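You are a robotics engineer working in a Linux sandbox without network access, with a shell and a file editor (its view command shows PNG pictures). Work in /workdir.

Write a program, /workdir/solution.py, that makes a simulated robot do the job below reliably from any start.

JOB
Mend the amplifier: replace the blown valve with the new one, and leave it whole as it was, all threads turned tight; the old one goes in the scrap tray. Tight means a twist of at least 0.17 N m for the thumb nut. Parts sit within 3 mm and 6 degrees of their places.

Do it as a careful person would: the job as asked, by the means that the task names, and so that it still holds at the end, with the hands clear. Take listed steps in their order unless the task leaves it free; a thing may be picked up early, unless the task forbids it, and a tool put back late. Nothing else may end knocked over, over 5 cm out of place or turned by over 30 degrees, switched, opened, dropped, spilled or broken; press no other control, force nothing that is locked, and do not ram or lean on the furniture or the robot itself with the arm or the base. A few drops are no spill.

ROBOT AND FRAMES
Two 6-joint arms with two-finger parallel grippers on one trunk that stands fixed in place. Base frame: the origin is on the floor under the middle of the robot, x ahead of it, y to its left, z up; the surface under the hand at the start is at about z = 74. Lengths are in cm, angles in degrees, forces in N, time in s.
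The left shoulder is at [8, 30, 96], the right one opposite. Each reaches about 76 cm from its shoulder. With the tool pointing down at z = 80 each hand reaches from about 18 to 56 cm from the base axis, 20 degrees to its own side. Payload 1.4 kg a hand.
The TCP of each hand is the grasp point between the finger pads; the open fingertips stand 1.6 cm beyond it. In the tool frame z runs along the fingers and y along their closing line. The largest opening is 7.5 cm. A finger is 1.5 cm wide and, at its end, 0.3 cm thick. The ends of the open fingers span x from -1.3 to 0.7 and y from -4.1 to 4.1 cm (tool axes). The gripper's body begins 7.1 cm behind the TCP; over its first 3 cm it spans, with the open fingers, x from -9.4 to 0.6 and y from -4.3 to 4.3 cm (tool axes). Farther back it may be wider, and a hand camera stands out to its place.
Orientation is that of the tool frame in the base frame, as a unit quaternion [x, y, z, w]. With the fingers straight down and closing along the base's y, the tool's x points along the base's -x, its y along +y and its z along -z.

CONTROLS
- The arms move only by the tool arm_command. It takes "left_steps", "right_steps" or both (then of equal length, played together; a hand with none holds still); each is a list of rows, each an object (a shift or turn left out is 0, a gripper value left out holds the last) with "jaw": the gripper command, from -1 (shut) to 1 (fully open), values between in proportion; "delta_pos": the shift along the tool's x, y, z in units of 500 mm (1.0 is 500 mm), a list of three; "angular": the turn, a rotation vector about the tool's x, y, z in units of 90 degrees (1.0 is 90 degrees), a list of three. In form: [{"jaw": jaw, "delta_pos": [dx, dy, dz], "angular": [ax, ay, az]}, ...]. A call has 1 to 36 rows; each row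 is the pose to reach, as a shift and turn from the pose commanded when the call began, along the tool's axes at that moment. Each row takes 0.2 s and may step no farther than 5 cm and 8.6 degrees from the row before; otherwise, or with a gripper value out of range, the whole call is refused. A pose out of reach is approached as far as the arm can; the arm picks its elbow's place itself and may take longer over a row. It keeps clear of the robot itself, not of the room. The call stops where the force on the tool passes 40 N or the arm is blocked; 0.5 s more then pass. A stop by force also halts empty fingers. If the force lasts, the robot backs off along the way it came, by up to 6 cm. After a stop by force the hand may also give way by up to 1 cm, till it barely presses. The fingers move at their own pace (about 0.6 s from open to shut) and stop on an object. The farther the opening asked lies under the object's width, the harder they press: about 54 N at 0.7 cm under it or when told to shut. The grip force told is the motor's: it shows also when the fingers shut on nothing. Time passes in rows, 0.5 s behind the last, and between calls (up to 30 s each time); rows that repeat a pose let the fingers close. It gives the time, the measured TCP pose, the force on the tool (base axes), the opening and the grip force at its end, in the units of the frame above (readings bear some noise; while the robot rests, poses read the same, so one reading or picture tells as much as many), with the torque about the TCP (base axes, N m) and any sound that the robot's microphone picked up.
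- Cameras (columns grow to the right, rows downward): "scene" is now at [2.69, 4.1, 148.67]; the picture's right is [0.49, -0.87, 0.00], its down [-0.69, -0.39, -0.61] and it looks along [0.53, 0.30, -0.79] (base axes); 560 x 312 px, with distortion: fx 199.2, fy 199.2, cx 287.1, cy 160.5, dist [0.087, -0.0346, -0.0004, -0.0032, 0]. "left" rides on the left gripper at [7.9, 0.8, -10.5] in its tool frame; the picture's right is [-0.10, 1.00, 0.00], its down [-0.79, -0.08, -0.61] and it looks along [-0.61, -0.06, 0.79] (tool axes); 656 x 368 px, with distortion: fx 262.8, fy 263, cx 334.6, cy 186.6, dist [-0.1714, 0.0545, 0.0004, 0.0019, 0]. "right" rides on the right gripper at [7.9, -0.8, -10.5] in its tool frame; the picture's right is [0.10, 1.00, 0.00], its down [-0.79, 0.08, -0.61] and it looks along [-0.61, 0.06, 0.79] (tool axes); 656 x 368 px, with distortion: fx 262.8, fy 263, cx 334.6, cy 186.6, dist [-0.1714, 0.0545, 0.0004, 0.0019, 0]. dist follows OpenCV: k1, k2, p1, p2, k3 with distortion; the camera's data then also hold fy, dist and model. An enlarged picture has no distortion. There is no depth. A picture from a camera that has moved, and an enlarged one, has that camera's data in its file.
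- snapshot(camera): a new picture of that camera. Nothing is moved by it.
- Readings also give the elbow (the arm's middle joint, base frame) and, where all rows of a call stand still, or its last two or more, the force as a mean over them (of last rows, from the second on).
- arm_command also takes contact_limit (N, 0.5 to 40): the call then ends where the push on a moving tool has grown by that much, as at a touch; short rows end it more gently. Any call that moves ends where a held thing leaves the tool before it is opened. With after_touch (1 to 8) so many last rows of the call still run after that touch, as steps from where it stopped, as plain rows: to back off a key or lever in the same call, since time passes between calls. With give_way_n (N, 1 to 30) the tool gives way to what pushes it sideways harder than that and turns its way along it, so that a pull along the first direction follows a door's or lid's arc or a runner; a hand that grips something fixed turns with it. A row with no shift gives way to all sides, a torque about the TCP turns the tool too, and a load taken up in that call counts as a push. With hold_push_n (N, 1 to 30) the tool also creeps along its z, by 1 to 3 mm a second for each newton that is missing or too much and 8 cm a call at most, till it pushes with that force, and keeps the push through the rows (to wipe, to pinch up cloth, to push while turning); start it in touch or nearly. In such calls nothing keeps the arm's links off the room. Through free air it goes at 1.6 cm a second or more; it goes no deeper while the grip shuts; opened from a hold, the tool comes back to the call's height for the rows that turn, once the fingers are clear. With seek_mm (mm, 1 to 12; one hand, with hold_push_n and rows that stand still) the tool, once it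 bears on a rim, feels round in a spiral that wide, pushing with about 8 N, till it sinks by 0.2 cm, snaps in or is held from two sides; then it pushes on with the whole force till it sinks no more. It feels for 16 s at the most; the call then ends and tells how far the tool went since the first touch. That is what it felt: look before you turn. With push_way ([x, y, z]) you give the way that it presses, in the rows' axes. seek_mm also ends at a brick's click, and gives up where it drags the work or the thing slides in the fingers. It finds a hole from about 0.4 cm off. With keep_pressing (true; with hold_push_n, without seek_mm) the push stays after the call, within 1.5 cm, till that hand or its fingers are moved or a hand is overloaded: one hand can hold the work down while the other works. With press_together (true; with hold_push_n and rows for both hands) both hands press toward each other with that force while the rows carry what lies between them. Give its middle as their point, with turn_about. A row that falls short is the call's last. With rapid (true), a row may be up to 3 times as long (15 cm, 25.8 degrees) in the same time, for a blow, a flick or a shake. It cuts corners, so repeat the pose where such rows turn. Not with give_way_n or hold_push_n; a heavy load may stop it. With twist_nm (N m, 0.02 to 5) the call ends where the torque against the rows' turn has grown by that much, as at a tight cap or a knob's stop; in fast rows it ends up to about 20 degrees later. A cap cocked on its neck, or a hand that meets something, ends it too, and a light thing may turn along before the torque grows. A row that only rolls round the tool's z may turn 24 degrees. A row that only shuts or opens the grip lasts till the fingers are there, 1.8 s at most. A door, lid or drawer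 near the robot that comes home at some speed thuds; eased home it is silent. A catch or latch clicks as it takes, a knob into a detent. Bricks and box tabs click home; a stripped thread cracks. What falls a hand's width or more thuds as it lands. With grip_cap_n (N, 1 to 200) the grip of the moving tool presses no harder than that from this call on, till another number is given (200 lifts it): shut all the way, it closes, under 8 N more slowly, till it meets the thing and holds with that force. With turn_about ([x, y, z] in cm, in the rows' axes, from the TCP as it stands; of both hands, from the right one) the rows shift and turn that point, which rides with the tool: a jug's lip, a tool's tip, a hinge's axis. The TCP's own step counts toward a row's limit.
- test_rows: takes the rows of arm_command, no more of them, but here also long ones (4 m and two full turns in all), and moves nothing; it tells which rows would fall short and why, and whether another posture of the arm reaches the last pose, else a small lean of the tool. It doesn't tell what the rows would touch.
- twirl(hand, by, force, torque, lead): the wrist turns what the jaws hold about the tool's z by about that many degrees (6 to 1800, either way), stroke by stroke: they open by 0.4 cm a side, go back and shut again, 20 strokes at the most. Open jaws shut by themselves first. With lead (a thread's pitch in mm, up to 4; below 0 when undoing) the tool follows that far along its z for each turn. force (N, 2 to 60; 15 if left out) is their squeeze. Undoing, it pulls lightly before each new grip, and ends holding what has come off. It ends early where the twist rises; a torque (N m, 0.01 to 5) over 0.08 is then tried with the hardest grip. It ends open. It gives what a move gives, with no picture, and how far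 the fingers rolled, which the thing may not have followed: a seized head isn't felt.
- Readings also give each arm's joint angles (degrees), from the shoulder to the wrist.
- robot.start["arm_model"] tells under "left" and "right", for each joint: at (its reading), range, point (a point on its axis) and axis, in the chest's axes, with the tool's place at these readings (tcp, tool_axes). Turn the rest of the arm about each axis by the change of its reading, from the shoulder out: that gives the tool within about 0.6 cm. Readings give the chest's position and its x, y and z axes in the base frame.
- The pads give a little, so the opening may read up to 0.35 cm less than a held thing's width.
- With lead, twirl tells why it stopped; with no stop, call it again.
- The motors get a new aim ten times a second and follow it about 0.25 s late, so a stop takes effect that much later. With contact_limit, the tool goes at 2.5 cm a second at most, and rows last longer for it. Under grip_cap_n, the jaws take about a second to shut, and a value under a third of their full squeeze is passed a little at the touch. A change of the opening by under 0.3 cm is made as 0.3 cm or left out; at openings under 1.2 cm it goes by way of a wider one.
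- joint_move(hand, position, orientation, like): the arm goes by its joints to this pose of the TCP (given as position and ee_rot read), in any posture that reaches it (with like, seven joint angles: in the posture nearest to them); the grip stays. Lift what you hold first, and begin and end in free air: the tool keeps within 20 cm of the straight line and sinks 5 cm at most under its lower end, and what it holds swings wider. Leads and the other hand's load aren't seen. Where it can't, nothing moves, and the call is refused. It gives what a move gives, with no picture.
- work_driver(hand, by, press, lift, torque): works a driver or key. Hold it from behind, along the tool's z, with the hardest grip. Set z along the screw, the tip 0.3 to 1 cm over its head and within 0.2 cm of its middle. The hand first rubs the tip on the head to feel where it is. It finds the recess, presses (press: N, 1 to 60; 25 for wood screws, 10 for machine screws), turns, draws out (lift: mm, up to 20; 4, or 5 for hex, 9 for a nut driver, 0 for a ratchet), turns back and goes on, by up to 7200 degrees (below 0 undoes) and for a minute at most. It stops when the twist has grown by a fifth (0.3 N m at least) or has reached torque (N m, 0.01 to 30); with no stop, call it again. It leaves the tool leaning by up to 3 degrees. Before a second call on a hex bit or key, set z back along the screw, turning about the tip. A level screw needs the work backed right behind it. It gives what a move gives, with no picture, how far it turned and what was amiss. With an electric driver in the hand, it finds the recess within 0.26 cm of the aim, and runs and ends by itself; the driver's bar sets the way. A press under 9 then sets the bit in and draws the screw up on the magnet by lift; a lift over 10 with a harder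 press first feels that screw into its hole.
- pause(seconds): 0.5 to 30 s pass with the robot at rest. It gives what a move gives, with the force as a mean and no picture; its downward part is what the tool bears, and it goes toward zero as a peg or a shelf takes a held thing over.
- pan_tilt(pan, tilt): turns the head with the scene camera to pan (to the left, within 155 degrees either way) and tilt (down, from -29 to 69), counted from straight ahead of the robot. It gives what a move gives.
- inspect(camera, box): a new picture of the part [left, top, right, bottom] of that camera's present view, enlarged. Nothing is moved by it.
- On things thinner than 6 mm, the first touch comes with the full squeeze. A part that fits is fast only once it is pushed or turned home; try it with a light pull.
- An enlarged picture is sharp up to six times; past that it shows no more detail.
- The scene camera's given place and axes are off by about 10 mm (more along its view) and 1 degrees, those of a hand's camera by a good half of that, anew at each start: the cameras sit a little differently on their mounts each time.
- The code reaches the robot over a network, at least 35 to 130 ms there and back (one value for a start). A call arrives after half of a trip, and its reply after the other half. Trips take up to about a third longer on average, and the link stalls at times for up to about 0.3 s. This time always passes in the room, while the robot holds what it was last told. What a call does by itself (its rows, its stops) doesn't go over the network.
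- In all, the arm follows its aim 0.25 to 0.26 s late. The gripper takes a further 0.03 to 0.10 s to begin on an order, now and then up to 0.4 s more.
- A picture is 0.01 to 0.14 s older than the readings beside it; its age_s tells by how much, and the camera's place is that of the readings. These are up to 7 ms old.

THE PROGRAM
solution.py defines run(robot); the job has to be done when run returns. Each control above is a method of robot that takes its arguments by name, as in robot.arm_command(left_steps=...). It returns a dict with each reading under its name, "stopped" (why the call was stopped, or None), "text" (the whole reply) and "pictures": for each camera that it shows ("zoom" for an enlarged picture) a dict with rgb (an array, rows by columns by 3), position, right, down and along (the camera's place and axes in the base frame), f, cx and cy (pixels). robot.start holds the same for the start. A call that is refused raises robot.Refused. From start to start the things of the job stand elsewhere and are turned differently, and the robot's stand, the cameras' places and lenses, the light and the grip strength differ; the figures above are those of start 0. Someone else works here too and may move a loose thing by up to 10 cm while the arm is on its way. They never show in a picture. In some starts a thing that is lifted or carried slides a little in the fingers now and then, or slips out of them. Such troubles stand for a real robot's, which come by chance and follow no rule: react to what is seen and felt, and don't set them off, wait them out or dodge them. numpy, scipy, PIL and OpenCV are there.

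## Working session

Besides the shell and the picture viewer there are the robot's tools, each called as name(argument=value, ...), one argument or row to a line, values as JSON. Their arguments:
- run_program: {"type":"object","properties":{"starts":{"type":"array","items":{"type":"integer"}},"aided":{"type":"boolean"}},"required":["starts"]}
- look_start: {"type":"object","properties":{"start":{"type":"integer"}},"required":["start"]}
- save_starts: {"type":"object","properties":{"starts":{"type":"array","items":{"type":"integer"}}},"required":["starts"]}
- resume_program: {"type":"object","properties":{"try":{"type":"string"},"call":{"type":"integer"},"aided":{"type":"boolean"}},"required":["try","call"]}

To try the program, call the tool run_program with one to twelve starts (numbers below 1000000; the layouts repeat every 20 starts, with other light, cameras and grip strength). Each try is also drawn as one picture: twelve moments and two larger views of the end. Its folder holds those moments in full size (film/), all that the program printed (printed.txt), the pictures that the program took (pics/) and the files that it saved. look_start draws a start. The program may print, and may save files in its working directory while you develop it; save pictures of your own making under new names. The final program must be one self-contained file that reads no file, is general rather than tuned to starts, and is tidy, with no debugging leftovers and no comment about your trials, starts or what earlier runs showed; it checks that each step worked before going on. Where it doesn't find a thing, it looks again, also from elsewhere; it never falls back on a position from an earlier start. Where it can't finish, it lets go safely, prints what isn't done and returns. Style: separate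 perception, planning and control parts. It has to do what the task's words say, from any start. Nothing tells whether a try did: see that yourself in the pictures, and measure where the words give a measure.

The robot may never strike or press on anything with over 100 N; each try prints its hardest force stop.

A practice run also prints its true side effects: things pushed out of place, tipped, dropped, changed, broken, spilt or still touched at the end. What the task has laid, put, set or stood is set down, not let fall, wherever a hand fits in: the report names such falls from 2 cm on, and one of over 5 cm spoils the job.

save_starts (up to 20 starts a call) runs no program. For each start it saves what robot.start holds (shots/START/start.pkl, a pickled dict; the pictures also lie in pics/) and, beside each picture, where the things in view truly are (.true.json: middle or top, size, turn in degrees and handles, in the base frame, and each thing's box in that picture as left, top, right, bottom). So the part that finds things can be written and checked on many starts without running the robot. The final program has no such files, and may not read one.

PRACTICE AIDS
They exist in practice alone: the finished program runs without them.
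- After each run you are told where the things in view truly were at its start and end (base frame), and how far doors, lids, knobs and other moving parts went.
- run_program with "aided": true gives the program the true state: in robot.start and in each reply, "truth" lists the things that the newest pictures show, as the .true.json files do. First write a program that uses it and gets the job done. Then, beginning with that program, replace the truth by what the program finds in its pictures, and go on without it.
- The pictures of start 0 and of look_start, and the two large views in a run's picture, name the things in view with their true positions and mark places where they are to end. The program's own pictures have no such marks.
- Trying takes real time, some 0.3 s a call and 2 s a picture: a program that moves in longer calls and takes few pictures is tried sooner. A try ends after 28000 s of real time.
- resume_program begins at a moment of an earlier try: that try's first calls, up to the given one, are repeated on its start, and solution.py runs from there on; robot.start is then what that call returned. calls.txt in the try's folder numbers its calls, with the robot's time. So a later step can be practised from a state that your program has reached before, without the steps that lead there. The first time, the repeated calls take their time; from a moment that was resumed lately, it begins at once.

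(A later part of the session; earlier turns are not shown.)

```bash
cd /workdir/dev; cat p7_plan.py | head -380
```

```text
# =============================================================================
# Planning: grasps
# =============================================================================

def pinch_at(height, heading, tilt):
    """Tool poses that pinch a thing's z axis at a height."""
    return tool_pose(np.multiply.outer(height, UP), heading, tilt) @ shift(-PINCH)


def fingertips_at(height, heading, tilt):
    """Tool poses that pinch a thing's z axis with the fingertips reaching down to a height."""
    tools = pinch_at(0.0, heading, tilt)
    tips = apply(tools, [(0.72, 0, 1.37), (-0.48, 0, 1.55)])
    return raised(tools, height - tips[..., 2].min(-1))


def backed_off(tool, distance):
    """The tool drawn back as steeply as it can be without its fingers sweeping sideways."""
    closing = tool[..., :3, 1]
    return shift(distance * unit(UP - closing[..., 2:] * closing)) @ tool


def valve_grasps():
    rings = ((5.5, np.arange(15, 106, 15)), (4.1, np.arange(45, 106, 15)), (2.1, np.arange(30, 166, 15)))
    return np.concatenate([pinch_at(height, 0, np.r_[tilts, -tilts]) for height, tilts in rings])


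def all_round(heights, headings, steepest, spins):
    """Pinches of a thing's z axis at every tilt, deep and shallow, in rows of those alike but for a spin."""
    grasps = pinch_at(*combinations(heights, headings, np.arange(-steepest, steepest + 1, 5)))
    return turn_z(np.arange(0, 360, 360 / spins)) @ np.concatenate([grasps, grasps @ shift(0, 0, -0.3)])[:, None]


@dataclass
class Handling:
    """How a part is gripped and put on the amplifier."""

    grasps: np.ndarray  # tool poses in the part's frame
    rescues: np.ndarray  # many more of them, for a part that lies badly
    width: float        # between the fingers
    force: float        # of the grip
    lift: float         # rise that frees it from the amplifier
    catches: tuple      # heights over its seat at which it may catch on the way down
    capture: float      # how far off it may be and still go on
    spins: bool = False  # its turn about its own axis does not matter
    snaps: bool = False  # it needs a firm push
    slides: float = 0.0  # below this height it may be slid about to find its way

    @property
    def opening(self):
        return self.width + 1.35


NUT_HANDLING = Handling(fingertips_at(0.35, 0, np.arange(10, 36, 5)), all_round(0.8, 0, 180, 72),
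                        2.4, 30, 4.0, (1.3,), 0.12, spins=True)
CAGE_HANDLINGS = [Handling(pinch_at(11.9, *combinations((heading - 180, heading), np.arange(-30, 41, 10))),
                           all_round(11.9, heading, 55, 2), width, 200, 13.5, (9.6, 1.6), 0.2, slides=3.0)
                  for heading, width in ((90, 4.8), (180, 1.4))]
BAR_HANDLING = Handling(fingertips_at(0.18, *combinations((0, 180), np.arange(-20, 36, 5))), all_round(0.6, 0, 55, 2),
                        1.75, 35, 5.0, (3.1, 1.8), 0.13, slides=4.0)
SHIELD_HANDLING = Handling(pinch_at(7.3, *combinations(np.arange(0, 360, 15), (10, 20, 30))),
                           all_round(6.5, 0, 120, 72), 4.05, 30, 13.0, (2.9, 1.45), 0.25, snaps=True)
VALVE_HANDLING = Handling(valve_grasps(), all_round((2.1, 4.1, 5.8), 0, 150, 72),
                          3.0, 25, 7.5, (1.35,), 0.14, spins=True, snaps=True)
HOVER = 4.5


@dataclass
class Place:
    """The poses that a thing may have somewhere, and the rise that takes it clear of there."""

    poses: np.ndarray
    lift: float = HOVER
    costs: np.ndarray = 0.0
    steepest: float = 180.0


@dataclass
class Hold:
    """A hand with one of a thing's grasps."""

    hand: str
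    grasp: int


@dataclass
class Transfer:
    """The holds that take a thing from one pose to another, and what that costs."""

    holds: list
    start: np.ndarray
    end: np.ndarray
    cost: float


def other_hand(hand):
    return HANDS[1 - HANDS.index(hand)]


def strain(margin):
    """The cost of working near the joints' limits."""
    return np.where(margin > 3, 0.012 * np.maximum(25 - margin, 0) ** 2, np.inf)


def crowding(room):
    """The cost of working near other things."""
    return np.where(room > 0.2, 8 * np.maximum(1.2 - room, 0) ** 2, np.inf)


def brink(table, points):
    """The cost of leaving a thing that can roll near the table's edge."""
    return 0.08 * np.maximum(12 - table.lookup(table.inland, points, 0), 0) ** 2


def hand_balls(opening):
    return np.vstack([finger_balls(opening), LINK_BALLS[6]])


def keep_off(radii):
    """How far the centres of balls keep from things. Fingertips may come nearer than the rest."""
    return radii - 0.35 * (radii < 0.45)


def sunk(tools, rows):
    """How much too near the table balls come that ride with the tool."""
    return TABLE + 0.2 - (tools[..., 2, :3] @ rows[:, :3].T + tools[..., 2, 3:] - keep_off(rows[:, 3])).min(-1)


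# =============================================================================
# Planning: room and routes
# =============================================================================

class Space:
    """What one arm has to keep clear of."""

    def __init__(self, world, hand, without=(), extra=()):
        self.hand, self.table, self.calibration = hand, world.table, world.calibration
        self.bodies = [(np.eye(4), TRUNK), *extra] + [
            (thing.pose, thing.bulk) for thing in world.present()
            if thing not in without and thing.carrier is not world.arms[hand]]

    def distance(self, points):
        """How far points are from things other than the table."""
        flat = points.reshape(-1, 3)
        distance = self.table.distance(flat) + 0.3
        for pose, solids in self.bodies:
            local, corners = apply(inverse(pose), flat), corners_of(solids)
            near = np.flatnonzero(((local > corners.min(0) - 11) & (local < corners.max(0) + 11)).all(1))
            for solid in solids if len(near) else ():
                distance[near] = np.minimum(distance[near], solid.distance(local[near]))
        return distance.reshape(points.shape[:-1])

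    def room_at(self, joints, opening, load=np.zeros((0, 4))):
        """The arm's least clearance in each posture."""
        centres, radii = arm_balls(self.hand, joints, opening, load)
        distance = np.minimum(self.distance(centres), centres[..., 2] - TABLE)
        return (distance - keep_off(radii)).min(-1)

    def room(self, tools, opening, load=np.zeros((0, 4))):
        return self.room_at(solve_arm(self.hand, tools)[0], opening, load)

    def room_to_work(self, tools, opening, lift):
        """The least room on the way to each tool pose and away from it."""
        passed = [backed_off(tools, back) for back in (0, 1.5, HOVER)] + [raised(tools, lift)]
        return np.min([self.room(poses, opening) for poses in passed], axis=0)

    def margin(self, tools, lift):
        passed = (tools, raised(tools, lift), backed_off(tools, min(lift, HOVER)))
        return np.min([self.calibration.margin(self.hand, poses) for poses in passed], axis=0)

    def vias(self, ends):
        """Poses to go by: above and behind both ends, and high in front of the shoulder."""
        base = arm_base(self.hand)
        outward = (ends[:, :3, 3] - base) * [1, 1, 0]
        near = [shift(rise * UP - pull * unit(outward)) @ ends
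                for pull, rise in zip(*combinations((0, 7, 15), (0, 5, 11, 19))) if pull or rise]
        bearings, reach, rise, tilt = combinations(np.linspace(*bearing(outward), 3), (30, 42), (8, 18), (25, 60))
        high = shift(base) @ turn_z(bearings) @ tool_pose(np.column_stack([reach, 0 * reach, rise]), 0, tilt)
        vias = np.concatenate([*near, ends @ shift(0, 0, -7), high])
        return vias[self.calibration.margin(self.hand, vias) > 2]

    def route(self, start, goal, opening, load, wanted):
        """Tool poses from start to goal, closer together where there is less room, or None."""
        ends = np.array([start, goal])
        joints = solve_arm(self.hand, np.concatenate([ends, self.vias(ends)]))[0]
        weighted = joints * (0.7, 0.7, 0.6, 0.4, 0.3, 0.2)
        end_room, legs = self.room_at(joints[:2], opening, load), {}

        def leg(a, b):
            count = int(np.linalg.norm(weighted[a] - weighted[b])) + 2
            postures = np.linspace(joints[a], joints[b], count)
            tools, room = arm_frames(self.hand, postures)[-1], self.room_at(postures, opening, load)
            needed = (end_room - 0.25 + 0.12 * cdist(tools[:, :3, 3], ends[:, :3, 3])).min(1)
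            return (tools, room) if (room >= np.minimum(wanted, needed)).all() else None

        lengths = cdist(weighted, weighted) + 4
        for _ in range(400):
            previous = dijkstra(lengths, indices=0, return_predecessors=True)[1]
            if previous[1] < 0:
                break
            nodes = [1]
            while nodes[0]:
                nodes.insert(0, previous[nodes[0]])
            for pair in zip(nodes, nodes[1:]):
                legs[pair] = legs.get(pair) or leg(*pair)
                if legs[pair] is None:
                    lengths[pair] = lengths[pair[::-1]] = np.inf
                    break
            else:
                return [tool for pair in zip(nodes, nodes[1:]) for tool in paced(*legs[pair])]
        return None


def paced(tools, room):
    """Every so many of a path's poses, so that each makes one row."""
    chosen, last = [], tools[0]
    for tool, following, space in zip(tools[1:], tools[2:], room[1:]):
        distance, angle = gap(last, following)
        if distance > np.clip(space, 1.5, 4.6) or angle > 7.8:
            chosen.append(tool)
            last = tool
    return chosen + [tools[-1]]


# =============================================================================
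# Planning: passing a valve from hand to hand
# =============================================================================

class HandOvers:
    """Which grasps of a valve can follow each other, and where."""

    SPINS, BACK, COST = np.arange(0, 360, 30), 6.0, 14.0

    def __init__(self, calibration, handling):
        self.calibration, self.handling = calibration, handling
        x, y, z, heading, slope = combinations((33, 41), (-12, 0, 12), (100, 109), self.SPINS, np.arange(15, 180, 30))
        middles = shift(x, y, z) @ turn_z(heading) @ turn_y(slope) @ shift(0, 0, -4)
        self.poses = middles[:, None] @ turn_z(self.SPINS)
        grasps = handling.grasps
        self.strain = {hand: np.array([self.strain_of(hand, self.poses @ grasp) for grasp in grasps]) for hand in HANDS}
        self.crowding = np.full((len(grasps), len(grasps), len(self.SPINS)), np.inf)
        heights = apply(grasps, PINCH)[:, 2]
        for a, b in np.argwhere(heights[:, None] > heights + 1.9):
            self.crowding[a, b] = crowding(self.room_between(grasps[a], turn_z(self.SPINS) @ grasps[b]) - 0.25)
            self.crowding[b, a] = np.roll(self.crowding[a, b, ::-1], 1)

    def strain_of(self, hand, tools):
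        margins = [self.calibration.margin(hand, tools @ shift(0, 0, -back)) for back in (0, self.BACK)]
        return strain(np.minimum(*margins) - 3)

    def room_between(self, first, seconds):
        """The least gap between two hands at the valve, also while either backs away."""
        rows = hand_balls(self.handling.opening - 0.5)
        rooms = []
        for back_a, back_b in ((0, 0), (2.5, 0), (0, 2.5)):
            a = apply(first @ shift(0, 0, -back_a), rows[:, :3])
            b = apply(seconds @ shift(0, 0, -back_b), rows[:, :3])
            gaps = cdist(b.reshape(-1, 3), a).reshape(len(b), len(a), len(a)) - rows[:, 3] - rows[:, 3:]
            rooms.append(gaps.min((1, 2)))
        return np.min(rooms, axis=0)

    def table(self):
        """The cost of passing between each grasp of the left hand and each of the right."""
        costs = np.full(self.crowding.shape, np.inf)
        for a, b, k in np.argwhere(np.isfinite(self.crowding)):
            both = self.strain["left"][a] + np.roll(self.strain["right"][b], -k, axis=1)
            costs[a, b, k] = np.partition(both.ravel(), 8)[8] + self.crowding[a, b, k] + self.COST
        return costs.min(2)

    def choices(self, giver, taker, in_hand):
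        """The giver's poses and the taker's turns about the valve, the best first."""
        costs = self.strain_of(giver.hand, self.poses @ inverse(in_hand))[..., None] + np.stack(
            [np.roll(self.strain[taker.hand][taker.grasp], -k, axis=1) + self.crowding[giver.grasp, taker.grasp, k]
             for k in range(len(self.SPINS))], -1)
        costs += 0.1 * (self.poses[..., 2, 3, None] - 100)
        for index in np.argsort(costs, axis=None)[:min(300, np.isfinite(costs).sum())]:
            middle, spin, k = np.unravel_index(index, costs.shape)
            yield self.poses[middle, spin], turn_z(self.SPINS[k])


# =============================================================================
# Planning: shifting a thing that lies badly
# =============================================================================

@dataclass
class Rescue:
    """A way to take a thing just as it lies. `grasp` holds once the fingers have squared it."""

    cost: float
    hand: str
    grasp: np.ndarray
    tool: np.ndarray
    opening: float


class Rescuer:
    """Finds how to take a thing that no usual grasp suits, and where to leave it handier."""

    TILTS = np.arange(-35, 76, 5)

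    def __init__(self, world, thing, without=()):
        self.world, self.thing, self.handling = world, thing, thing.handling
        self.spaces = {hand: Space(world, hand, [thing, *without]) for hand in HANDS}

    def endings(self, grasps):
        """The thing on the table for each grasp and tilt of the tool, and how far from upright that is."""
        poses = tool_pose((0, 0, 0), 0, self.TILTS) @ inverse(grasps)[:, None]
        poses = raised(poses, TABLE + 0.3 - apply(poses, corners_of(self.thing.solids))[..., 2].min(-1))
        off = np.abs(angle_between(poses[..., :3, 2], UP)[..., None] - self.thing.slopes)
        costs = np.where(off < 16, (off / 6) ** 2 + self.thing.slopes / 2, np.inf).min(-1)
        return poses, np.where(sunk(poses @ grasps[:, None], hand_balls(self.handling.opening)) < 0, costs, np.inf)

    def pinches(self, hand, skew):
        """The best few rescues by a hand whose fingers are turned by `skew` against the thing."""
        grasps, space, opening = self.handling.rescues, self.spaces[hand], self.handling.opening + 0.04 * abs(skew)
        square = self.thing.pose @ grasps
        points = square[..., :3, :3] @ PINCH + square[..., :3, 3]
        tools = shift(points) @ turn_z(skew) @ shift(-points) @ square
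        rises, slants = np.maximum(sunk(tools, hand_balls(opening)) + 0.05, 0), np.abs(tools[..., 2, 1])
        shallow = np.arange(len(grasps)) >= len(grasps) / 2
        costs = (self.endings(grasps[:, 0])[1].min(1) + 2 * shallow)[:, None] + (skew / 7) ** 2
        costs = costs + 12 * slants ** 2 + 15 * rises
        usable = np.isfinite(costs) & (slants < 0.6) & (rises < 0.55)
        square, tools = (raised(poses[usable], rises[usable]) for poses in (square, tools))
        costs = costs[usable] + strain(space.margin(tools, HOVER))
        best = np.argsort(costs)[:min(600, np.isfinite(costs).sum())]
        if not len(best):
            return []
        costs = costs[best] + crowding(space.room_to_work(tools[best], opening, HOVER))
        return [Rescue(costs[i], hand, inverse(self.thing.pose) @ square[best[i]], tools[best[i]], opening)
                for i in np.argsort(costs)[:5] if np.isfinite(costs[i])]

    def rescues(self):
        found = [one for hand in HANDS for skew in (0, -12, 12, -24, 24) for one in self.pinches(hand, skew)]
        return sorted(found, key=lambda one: one.cost)

    def place(self, hand, grasp):
        """Poses on bare table, with room around them and within easy reach of a hand."""
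        table, size = self.world.table, bounding_ball(self.thing.solids)[1]
        points = table.points[::3, ::3].reshape(-1, 3)
        room = np.minimum(table.lookup(table.free(), points, 0), self.spaces[hand].distance(points + 2 * UP)) - size
        reach = np.linalg.norm((points - arm_base(hand))[:, :2], axis=1)
        costs = (0.3 * np.maximum(6 - room, 0) ** 2 + ((reach - 43) / 7) ** 2 + brink(table, points)
                 + 0.15 * np.linalg.norm(points - self.thing.middle(), axis=1))
        best = np.argsort(np.where(room > 0, costs, np.inf))[:min(60, (room > 0).sum()):3]
        (poses,), (ending_costs,) = self.endings(grasp[None])
        spot, heading, tilt = combinations(best, np.arange(0, 360, 15), np.flatnonzero(np.isfinite(ending_costs)))
        spot, tilt = spot.astype(int), tilt.astype(int)
        poses = shift(points[spot] - TABLE * UP) @ turn_z(heading) @ poses[tilt]
        # What is still to be stood up is best left with its top toward the arm.
        away = (poses[:, :2, 2] * unit((points[spot] - arm_base(hand))[:, :2])).sum(1) * (len(self.thing.slopes) > 1)
        return Place(poses, costs=costs[spot] + ending_costs[tilt] + 6 * away)


# =============================================================================
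# Planning: the moves of the job
# =============================================================================

class Planner:
    def __init__(self, world):
        self.world, self.calibration = world, world.calibration
        self.spots = {}
        for nut in world.nuts:
            nut.handling = NUT_HANDLING
        world.cage.handling, world.bar.handling, world.shield.handling = CAGE_HANDLINGS[0], BAR_HANDLING, SHIELD_HANDLING
        world.old_valve.handling = world.new_valve.handling = VALVE_HANDLING

    @cached_property
    def hand_overs(self):
        return HandOvers(self.calibration, VALVE_HANDLING)

    @cached_property
    def passing(self):
        """Cheapest costs and predecessors between all holds of a valve, the left hand's first."""
        table = self.hand_overs.table()
        none = np.full(table.shape, np.inf)
        return dijkstra(np.block([[none, table], [table.T, none]]), return_predecessors=True)
```

```bash
cd /workdir/dev; sed -n 380,660p p7_plan.py; cat p3_models.py
```

```text
    @staticmethod
    def rest_pose(hand):
        return shift(arm_base(hand)) @ turn_z(55 * SIDE[hand]) @ tool_pose((30, 0, 6), 0, 20)

    def space_and_load(self, arm):
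        """What an arm has to keep clear of right now, and balls for what it carries."""
        space = Space(self.world, arm.hand, extra=[self.world.arm_body(self.world.arms[other_hand(arm.hand)])])
        thing = self.world.load(arm)
        if thing is None:
            return space, np.zeros((0, 4))
        return space, np.column_stack([apply(thing.offset, thing.balls[:, :3]), thing.balls[:, 3]])

    def route(self, arm, goal, opening, wanted):
        if self.calibration.margin(arm.hand, goal) < 0.5:
            return None
        space, load = self.space_and_load(arm)
        routes = (space.route(arm.pose, goal, opening, load, wanted / part) for part in (1, 2, 6))
        return next(filter(None, routes), None)

    def way_out(self, arm):
        """The nearest pose with some room, straight above or behind the hand."""
        space, load = self.space_and_load(arm)
        rises = np.arange(0, 15.0, 2)
        tools = np.concatenate([raised(arm.pose, rises), arm.pose @ shift(0, 0, -rises[:5])])
        room = space.room(tools, arm.opening, load)
        worth = np.minimum(room, 2.5) - 0.04 * np.r_[rises, 2 * rises[:5]]
        return tools[np.argmax(np.where(self.calibration.margin(arm.hand, tools) > 0.5, worth, -np.inf))]

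    def opening(self, hand, thing, tool):
        """How far to open a hand for a grasp: wider than needed where there is room."""
        space, needed = Space(self.world, hand, [thing]), thing.handling.opening
        tools = np.array([backed_off(tool, back) for back in (0, 1.5, 3)])
        return next((needed + more for more in (1.0, 0.5) if space.room(tools, needed + more).min() > 0.8), needed)

    def pressing(self, part):
        """The hold, and the part's pose for it, that suit a firm push best."""
        place, grasps = self.whereabouts(part), part.handling.grasps
        place.lift = HOVER + 1
        costs, poses = np.hstack([self.options(Space(self.world, hand, [part]), part, grasps, place) for hand in HANDS])
        best = costs.argmin()
        if not np.isfinite(costs[best]):
            return None
        return Hold(HANDS[best // len(grasps)], best % len(grasps)), place.poses[int(poses[best])]

    def viewpoints(self, hand, target, distances, room, count):
        """Tool poses, as unlike each other as may be, whose camera looks down at a point."""
        heading, tilt, distance = combinations(np.arange(0, 360, 15), np.arange(-24, 46, 7), distances)
        attitudes = tool_pose((0, 0, 0), heading, tilt)
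        cameras = attitudes @ CAMERA_MOUNT[hand]
        tools = shift(target - cameras[:, :3, 3] - distance[:, None] * cameras[:, :3, 2]) @ attitudes
        costs = strain(self.calibration.margin(hand, tools) - 4) + 0.25 * distance + 6 * cameras[:, 2, 2]
        usable = np.isfinite(costs)
        usable[usable] = Space(self.world, hand).room(tools[usable], 7.5) > room
        tools, costs, chosen = tools[usable], costs[usable], []
        joints, novelty = solve_arm(hand, tools)[0], np.full(len(tools), 90.0)
        for _ in range(min(count, len(tools))):
            chosen.append(np.argmin(costs - 0.08 * novelty))
            novelty = np.minimum(novelty, np.linalg.norm(joints - joints[chosen[-1]], axis=1))
        return tools[chosen]

    def seat(self, part, steepest=41.0):
        handling = part.handling
        spins = turn_z(np.arange(0, 360, 10) if handling.spins else np.zeros(1))
        return Place(self.world.chassis.pose @ part.seat @ spins, handling.lift, steepest=steepest)

    def socket(self):
        """The new valve's seat, for any hand that can put it in."""
        return self.seat(self.world.new_valve, 76.0)

    def whereabouts(self, thing):
        """The `Hold` that a thing is in, or the place from which it can be taken."""
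        if thing.carrier in self.world.arms.values():
            return Hold(thing.carrier.hand, thing.grasp)
        handling = thing.handling
        poses = thing.pose @ turn_z(np.arange(0, 360, 5) if handling.spins else np.zeros(1))
        return Place(poses, handling.lift, steepest=41.0) if self.world.fitted(thing) else Place(poses)

    def in_tray(self):
        """A valve on the tray's floor, lying or with one end raised a little."""
        x, heading, slope, spin = combinations((-1.5, 0, 1.5), np.arange(0, 360, 20), (62, 76, 90, 104),
                                               np.arange(0, 360, 20))
        poses = shift(x, 0, 0) @ turn_z(heading) @ turn_y(slope) @ shift(0, 0, -4) @ turn_z(spin)
        corners = apply(poses, corners_of(self.world.old_valve.solids))
        room = ((6.1, 4.6) - np.abs(corners[..., :2])).min((1, 2))
        poses = self.world.tray.pose @ raised(poses, TRAY_FLOOR - corners[..., 2].min(1))
        costs = crowding(room - 0.5) + np.abs(slope - 90) / 6
        return Place(poses[np.isfinite(costs)], costs=costs[np.isfinite(costs)])

    def options(self, space, thing, grasps, place):
        """For each grasp, the cost and the index of the pose that suits it best at a place."""
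        tools, opening = place.poses @ grasps[:, None], thing.handling.opening
        tilt, slant = angle_between(tools[..., :3, 2], -UP), np.abs(tools[..., 2, 1])
        costs = place.costs + 12 * slant ** 2 + np.abs(tilt - 12) / (8 if place.steepest < 180 else 30)
        possible = (tilt < place.steepest) & (sunk(tools, LINK_BALLS[6]) < 0)
        costs[possible] += strain(space.margin(tools[possible], place.lift))
        costs[~possible] = np.inf
        totals, random = np.full(costs.shape, np.inf), np.random.default_rng(0)
        for scatter in (1, 4, 16, 64):
            order = np.argsort(costs + random.exponential(scatter, costs.shape), axis=1)
            batch = (order.argsort(axis=1) < max(40, 400 // len(grasps))) & np.isfinite(costs)
            if batch.any():
                totals[batch] = costs[batch] + crowding(space.room_to_work(tools[batch], opening, place.lift))
                costs[batch] = np.inf
            if np.isfinite(totals).any():
                break
        return totals.min(1), totals.argmin(1)

    def transfer(self, thing, goal, without=(), liked=None):
        """The best way to take a thing from where it is to a place, or None."""
        source = self.whereabouts(thing)
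        grasps, held = thing.handling.grasps.copy(), isinstance(source, Hold)
        holds = [Hold(hand, grasp) for hand in HANDS for grasp in range(len(grasps))]
        spaces = [Space(self.world, hand, (thing, *without)) for hand in HANDS]
        if held:
            grasps[source.grasp] = inverse(thing.offset)
            first = np.where([hold == source for hold in holds], 0, np.inf)
        else:
            first, starts = np.hstack([self.options(space, thing, grasps, source) for space in spaces])
            first -= [6 * (hold == liked) for hold in holds]
        last, ends = np.hstack([self.options(space, thing, grasps, goal) for space in spaces])
        between, previous = np.where(np.eye(len(holds)), 0, np.inf), None
        if thing.handling is VALVE_HANDLING and (first + last).min() > first.min() + last.min() + HandOvers.COST:
            between, previous = self.passing
        totals = first[:, None] + between + last
        a, b = np.unravel_index(totals.argmin(), totals.shape)
        if not np.isfinite(totals[a, b]):
            return None
        chain = [b]
        while chain[0] != a:
            chain.insert(0, previous[a, chain[0]])
        start = thing.pose if held else source.poses[int(starts[a])]
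        return Transfer([holds[i] for i in chain], start, goal.poses[int(ends[b])], totals[a, b])

    def rescue(self, thing):
        """A way to take a thing, unless it is in a hand, and the pose to leave it in; or None."""
        rescuer, arm = Rescuer(self.world, thing), thing.carrier
        for rescue in [Rescue(0, arm.hand, inverse(thing.offset), arm.pose, 0)] if arm else rescuer.rescues()[:12]:
            place = rescuer.place(rescue.hand, rescue.grasp)
            if len(place.poses):
                (cost,), (index,) = self.options(rescuer.spaces[rescue.hand], thing, rescue.grasp[None], place)
                if np.isfinite(cost):
                    return rescue, place.poses[index]
        return None

    def hand_over(self, thing, giver, taker):
        """The valve's pose for the giver, and the same turned for the taker's grasp."""
        grasp, opening = VALVE_HANDLING.grasps[taker.grasp], VALVE_HANDLING.opening
        giver_space, taker_space = (Space(self.world, hold.hand, [thing]) for hold in (giver, taker))
        for pose, spin in self.hand_overs.choices(giver, taker, thing.offset):
            giving, taking = (tool @ shift(0, 0, np.array([0, -HandOvers.BACK]))
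                              for tool in (pose @ inverse(thing.offset), pose @ spin @ grasp))
            if min(giver_space.room(giving, opening).min(), taker_space.room(taking, opening).min()) < 3:
                continue
            (a, radii), (b, _) = (arm_balls(hold.hand, solve_arm(hold.hand, tools[0])[0], opening - 0.5)
                                  for hold, tools in ((giver, giving), (taker, taking)))
            if (cdist(a, b) - radii - radii[:, None] - 1.5 * (np.maximum(radii, radii[:, None]) > 3.5)).min() > 0.2:
                return pose, spin
        return None

    def strokes(self, nut, hold=None):
        """The hold and the widest sweep of turns (low, high) in which a nut can be worked."""
        handling, spins, best = nut.handling, np.arange(0, 720, 5), None
        poses = self.world.chassis.pose @ nut.seat @ turn_z(spins[:72])
        for option in [hold] if hold else [Hold(hand, i) for hand in HANDS for i in range(len(handling.grasps))]:
            space, tools = Space(self.world, option.hand, [nut]), poses @ handling.grasps[option.grasp]
            margin = space.margin(tools, 2.6)
            usable = margin > np.clip(margin.max() / 3, 3.5, 11)
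            usable[usable] = space.room(tools[usable], handling.opening) > 0.2
            runs, count = ndimage.label(np.tile(usable, 2))
            for sweep in (spins[runs == label] for label in range(1, count + 1)):
                tools = self.world.chassis.pose @ nut.seat @ turn_z(sweep.mean()) @ handling.grasps[option.grasp]
                worth = min(np.ptp(sweep), 220) - 2 * angle_between(tools[:3, 2], -UP)
                if np.ptp(sweep) >= 50 and space.margin(tools, HOVER) > 3 and (best is None or worth > best[0]):
                    best = worth, option, sweep[0], sweep[-1]
        return best and best[1:]

    def fetching_arm(self):
        """Balls where an arm will be when it picks up the new valve."""
        world, valve = self.world, self.world.new_valve
        if not valve.known or valve.carrier is not None:
            return None
        parts = [*world.covers, world.old_valve]
        plan = self.transfer(valve, self.socket(), parts)
        ways = [(plan.holds[0].hand, plan.start @ VALVE_HANDLING.grasps[plan.holds[0].grasp])] if plan else [
            (rescue.hand, rescue.tool) for rescue in Rescuer(world, valve, parts).rescues()]
        return next((Balls(*arm_balls(hand, solve_arm(hand, tool)[0], 7.5)) for hand, tool in ways), None)

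    def seat_holds(self, part):
        """The costs and holds, one for a hand at most, in which a cover goes on or off its seat."""
        world, grasps = self.world, part.handling.grasps
        outer = world.covers[:world.covers.index(part) + 1]
        costs = {hand: self.options(Space(world, hand, outer), part, grasps, self.seat(part))[0] for hand in HANDS}
        return [(2 * cost.min(), Hold(hand, cost.argmin())) for hand, cost in costs.items() if np.isfinite(cost.min())]

    def holds_for(self, part):
        """The costs and holds in which a cover may be brought to the table."""
        if not self.world.fitted(part):
            return [] if part.carrier is None or part.grasp is None else [(0, Hold(part.carrier.hand, part.grasp))]
        if part in self.world.nuts:
            strokes = self.strokes(part)
            return [(0, strokes[0])] if strokes else []
        return self.seat_holds(part)

    def choose_cage_handling(self):
        """Take the cage by the ends of its handle if that is easy, or else by its sides."""
        cage, before, costs = self.world.cage, self.world.cage.handling, []
        if cage.carrier in self.world.arms.values():
            return
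        for cage.handling in CAGE_HANDLINGS:
            costs.append(min((cost for cost, _ in self.seat_holds(cage)), default=np.inf) - 7 * (cage.handling is before))
        cage.handling = CAGE_HANDLINGS[np.argmin(costs)]
        if cage.handling is not before:
            cage.bias = np.eye(4)

    def spot_for(self, part, hold, poses, taken, fetching_arm):
        """The cost and the best of some poses on the table for a cover in a hold."""
        table, seat = self.world.table, (self.world.chassis.pose @ part.seat)[:3, 3]
        space, grasp = Space(self.world, hold.hand, [part], taken), part.handling.grasps[hold.grasp]
        footprint = part.balls[part.balls[:, 2] == part.balls[0, 2]]
        room = table.lookup(table.free(), apply(poses, footprint[:, :3]), 0).min(1) - footprint[0, 3]
        poses, room = poses[room > 0.6], room[room > 0.6]
        costs = strain(space.margin(poses @ grasp, HOVER) - 3)
        poses, room, costs = (values[np.isfinite(costs)] for values in (poses, room, costs))
        centres = apply(poses, footprint[:, :3])
        room = np.minimum(room, space.distance(centres).min(1) - footprint[0, 3])
        costs += 0.6 * np.maximum(4.5 - room, 0) ** 2 + 0.15 * np.linalg.norm(poses[:, :3, 3] - seat, axis=1)
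        costs += np.abs(solve_arm(hold.hand, poses @ grasp)[0][:, 5]) / 90
        costs += brink(table, poses[:, :3, 3]) * (len(part.slopes) > 1)
        if fetching_arm:
            tops = (centres + UP * np.ptp(part.balls[:, 2])).reshape(-1, 3)
            costs += 5 * np.clip(7 - fetching_arm.distance(tops).reshape(centres.shape[:2]).min(1), 0, 5)
        place = Place(poses[room > 0.6], costs=costs[room > 0.6])
        if not len(place.poses):
            return np.inf, None
        (cost,), (index,) = self.options(space, part, grasp[None], place)
        return cost, place.poses[index]

    def allot_spots(self):
        """Choose a spot on the bare table for each cover that is not lying there yet."""
        world, table = self.world, self.world.table
        points = table.points[::2, ::2][(table.free() > 2)[::2, ::2]]
        points = points[np.linalg.norm(points - world.chassis.pose[:3, 3], axis=1) < 42]
        lattice = (shift(points)[:, None] @ turn_z(np.arange(0, 360, 15))).reshape(-1, 4, 4)
        fetching_arm, taken, self.spots = self.fetching_arm(), [], {}
        for part in (world.cage, *world.nuts, world.shield, world.bar):
            lowest = np.inf
            for hold_cost, hold in self.holds_for(part):
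                cost, pose = self.spot_for(part, hold, lattice, taken, fetching_arm)
                if hold_cost + cost < lowest:
                    lowest, self.spots[part] = hold_cost + cost, pose
            if part in self.spots:
                taken.append((self.spots[part], part.bulk))

    def spot(self, part):
        spins = turn_z(np.arange(0, 360, 15) if part.handling.spins else np.zeros(1))
        return Place(raised(self.spots[part], 0.4) @ spins) if part in self.spots else None


class HoleSearch:
    """Where a hole may be, given the tries that have missed it. A part skids a little as it lands."""

    def __init__(self, centre, capture):
        offsets = np.column_stack(combinations(*[np.linspace(-4.5, 4.5, 25) * capture] * 2))
        square = (offsets ** 2).sum(1) / capture ** 2
        self.points, self.capture, self.skid = centre + offsets, capture, np.zeros(2)
        self.belief = np.exp(-square / 2.5) + 0.05 * np.exp(-square / 12)

    def reached_from(self, starts, skid):
        distances = np.min([cdist(starts + part * skid, self.points) for part in np.linspace(0, 1, 7)], axis=0)
        return np.exp(-(distances / self.capture) ** 4)

    def best(self):
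        return self.points[np.argmax(self.reached_from(self.points, 0.7 * self.skid) @ self.belief)]

    def missed(self, start, end):
        self.belief *= 1 - 0.65 * self.reached_from(start[None], end - start)[0]
        self.skid = (self.skid + end - start) / 2


# =============================================================================
# Perception: shapes of the parts. The amplifier's frame stands on the table under
# the middle socket, x along the row of valves, y toward the back.
# =============================================================================

TABLE = 74.0
DECK, SOCKET_TOP = 5.4, 6.85
STUD_X, STUD_TOP = 6.8, 17.3
NUT_RADIUS, NUT_HEIGHT, COLLAR = 1.23, 1.3, 0.3
CAGE_HEIGHT, HANDLE_HEIGHT = 10.6, 2.0
SHIELD_HEIGHT = 8.8
BAR_HEIGHT = 0.8

CHASSIS = [
    box((-12, 12), (-4.02, 11.57), (0.56, DECK), "cream", 1, 0.3),
    box((-10.18, -3.02), (6.4, 9.16), (DECK, 11), "slate"),
    box((3.82, 9.8), (6.4, 9.16), (DECK, 11), "slate"),
    box((-9.45, -3.75), (4.8, 10.6), (6.1, 10.18), "slate", 0.6, 0.5),
    box((4.6, 9.12), (4.8, 10.6), (6.1, 10.18), "slate", 0.6, 0.5),
    Cylinder(0.3, 7.77, 1.37, DECK, 10.6, "steel", 0.5),
    Cylinder(0, 0, 1.63, DECK, SOCKET_TOP, "china", 0.5),
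    disc(0, 0, 1.05, SOCKET_TOP, "groove"),
    disc(0, 0, 0.7, SOCKET_TOP + 0.01, "china"),
] + [solid for side in (-1, 1) for solid in (
    Cylinder(side * STUD_X, 0, 0.295, DECK, STUD_TOP - 0.1, "steel"),
    Cylinder(side * 4.2, 0, 1.1, DECK, 6.7, "china", 0.3),
    Cylinder(side * 4.2, 0, 0.9, 6.7, 11.1, "glass", 0))]


def cage_solids():
    x, y, half = 8.23, 2.68, 0.14
    solids = [box((-8.5, 8.5), (-2.8, 2.8), (10.33, CAGE_HEIGHT), "slate"),
              box((-2.39, 2.39), (-0.7, 0.7), (10.3, CAGE_HEIGHT + HANDLE_HEIGHT), "brown", 1, 0.15)]

    def strip(x0, x1, y0, y1, heights, weight):
        solids.append(box((x0 - half, x1 + half), (y0 - half, y1 + half), heights, "black", weight, creases=False))

    for side in (-1, 1):
        for place in np.linspace(-x, x, 8):
            strip(place, place, side * y, side * y, (0.6, 9.6), 0.4)
        for place in (-1.0, 1.0):
            strip(side * x, side * x, place, place, (0.6, 9.6), 0.4)
        for heights in ((0, 0.6), (9.6, 10.33)):
            strip(-x, x, side * y, side * y, heights, 0.7)
            strip(side * x, side * x, 2 * half - y, y - 2 * half, heights, 0.7)
    return solids


CAGE = cage_solids()
CAGE_BULK = [box((-8.5, 8.5), (-2.8, 2.8), (0, CAGE_HEIGHT), "slate"), CAGE[1]]
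NUT = [Cylinder(0, 0, NUT_RADIUS, COLLAR + 0.01, NUT_HEIGHT - 0.01, "knurl", 0.3), Cylinder(0, 0, 0.68, 0, COLLAR, "knurl", 0.3),
       disc(0, 0, NUT_RADIUS, NUT_HEIGHT, "brass", 2), disc(0, 0, 0.34, NUT_HEIGHT + 0.01, "knurl", 1.5),
       disc(0, 0, NUT_RADIUS, COLLAR, "brass", 2), disc(0, 0, 0.34, -0.01, "groove", 1.5)]
SHIELD = [Cylinder(0, 0, 2.04, 0, SHIELD_HEIGHT, "red"), disc(0, 0, 1.09, SHIELD_HEIGHT, "maroon")]
BAR = [box((-7.59, 7.59), (-0.89, 0.89), (0, BAR_HEIGHT), "brown")] + [
    disc(x, 0, 0.4, BAR_HEIGHT, "groove") for x in (-STUD_X, STUD_X)]


def valve_solids(base_colour):
    return [Cylinder(0, 0, 0.98, 0.15, 1.35, "slate", 0.15),
            Cylinder(0, 0, 1.57, 1.35, 2.82, base_colour, 1.5),
            Cylinder(0, 0, 1.43, 2.82, 6.7, "glass", 0.6),
            Cylinder(0, 0, 1.1, 6.7, 7.8, "glass", 0)]


TRAY_FLOOR = 0.4
TRAY = [Hull([(sx * (6.47 - inset - dx), sy * (4.97 - inset - dy), z) for inset, z in ((0, 3), (0.22, 0))
              for dx, dy in ((0, 0.5), (0.5, 0)) for sx in (-1, 1) for sy in (-1, 1)], "blue", creases=False)]
TRAY_BULK = [box((-6.1, 6.1), (-4.6, 4.6), (0, TRAY_FLOOR), "blue")] + [solid for side in (-1, 1) for solid in (
    box((-6.5, 6.5), (side * 4.6, side * 5), (0, 3), "blue"), box((side * 6.1, side * 6.5), (-4.6, 4.6), (0, 3), "blue"))]
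STAND = [box((-5.2, 5.2), (-2.5, 2.5), (0, 1.8), "wood", 1, 0.15)] + [disc(x, 0, 1.05, 1.8, "groove") for x in (-2.7, 2.7)]

CAMERA_MOUNT = {hand: frame((7.92, 0.76 * side, -10.5), (-0.6087, -0.0597 * side, 0.7912), (-0.0975 * side, 0.9952, 0))
                for hand, side in SIDE.items()}


def finger_solids(opening):
    """The gripper in its tool frame. Each section is (front x, back x, z, pad, thickness)."""
    solids = [box((-9.4, 0.7), (-opening / 2 - 3.3, opening / 2 + 3.3), (-10, -4.99), "black", 0)]
    for side in (-1, 1):
        def corners(*points):
            return [(x, side * (opening / 2 - 0.04 + y), z) for x, y, z in points]
        tip = corners((0.72, 0, 1.37), (-0.48, 0, 1.55), (0.72, 0.216, 1.37), (-0.48, 0.216, 1.55))
        knee = corners((0.676, 0.068, -0.97), (-2.75, 0.068, -0.97), (0.676, 0.645, -0.97), (-2.75, 0.3, -0.97))
        root = corners((0.536, 0.433, -5), (-6.42, 0.433, -5), (0.536, 2.463, -5), (-6.42, 0.5, -5))
        solids += [Hull(tip + knee, "black", creases=False), Hull(knee + root, "black", creases=False)]
    return solids


TRUNK = [box((-10, 16.3), (-38, 38), (70, 92), "black", 0)]


def balls(xs, ys, zs, radius):
    """Rows of x, y, z and radius for a lattice of balls."""
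    return np.column_stack(combinations(xs, ys, zs, radius))


def cover(solids):
    """A lattice of balls that fills the box around some solids."""
    corners = corners_of(solids)
    low, high = corners.min(0), corners.max(0)
    radius = min(2.1, (high - low).min() / 2)
    counts = np.ceil((high - low - 2 * radius) / (1.5 * radius) - 0.01).astype(int) + 1
    return balls(*map(np.linspace, low + radius, high - radius, counts), 1.2 * radius)


def finger_balls(opening):
    sections = ((1.2, -0.35, 0.33), (0.5, -0.9, 0.4), (-0.3, -1.6, 0.5), (-1.3, -2.5, 0.7),
                (-2.7, -3.6, 0.95), (-4.3, -5.0, 1.25), (-6.0, -7.0, 1.8))
    return np.vstack([balls(np.linspace(back, 0.7 - 0.9 * radius, 3), side * (opening / 2 + radius - 0.2), z, radius)
                      for z, back, radius in sections for side in (-1, 1)])


LINK_BALLS = {
    1: balls(0, 0, (14, 20, 26), 4.5),
    2: balls(-6, 0, (1, 6, 11, 16, 20), 3.8),
    3: np.vstack([balls(0, 0, 0, 4.3), balls(-3, 0, 3, 3.8)]),
    4: np.vstack([balls((-4.5, -7.5), 0, 0.5, 3.8), balls(-6.5, 0, -3, 3.3)]),
    6: np.vstack([balls((-7.8, -4.4, -1), (-3, 0, 3), -8.6, 2.0), balls(-4.4, 0, (-11.5, -14.5, -17.5), 3.4),
                  balls(-8.5, np.linspace(-3.4, 3.4, 5), -8, 1.3), balls(-8.5, (-3.4, 3.4), -9.4, 1.3),
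                  balls(-8, 0, -11.5, 2.0), balls((0, 2, 4, 6), 0, -11.2, 1.0), balls(8.5, 0, -11.3, 2.2)])}


def arm_balls(hand, joints, opening, load=np.zeros((0, 4))):
    """Centres and radii of balls that cover an arm, and a load given in its tool frame."""
    frames = arm_frames(hand, joints)
    groups = [(6, finger_balls(opening)), *LINK_BALLS.items(), (6, load)]
    return (np.concatenate([apply(frames[link], rows[:, :3]) for link, rows in groups], -2),
            np.concatenate([rows[:, 3] for _, rows in groups]))
```

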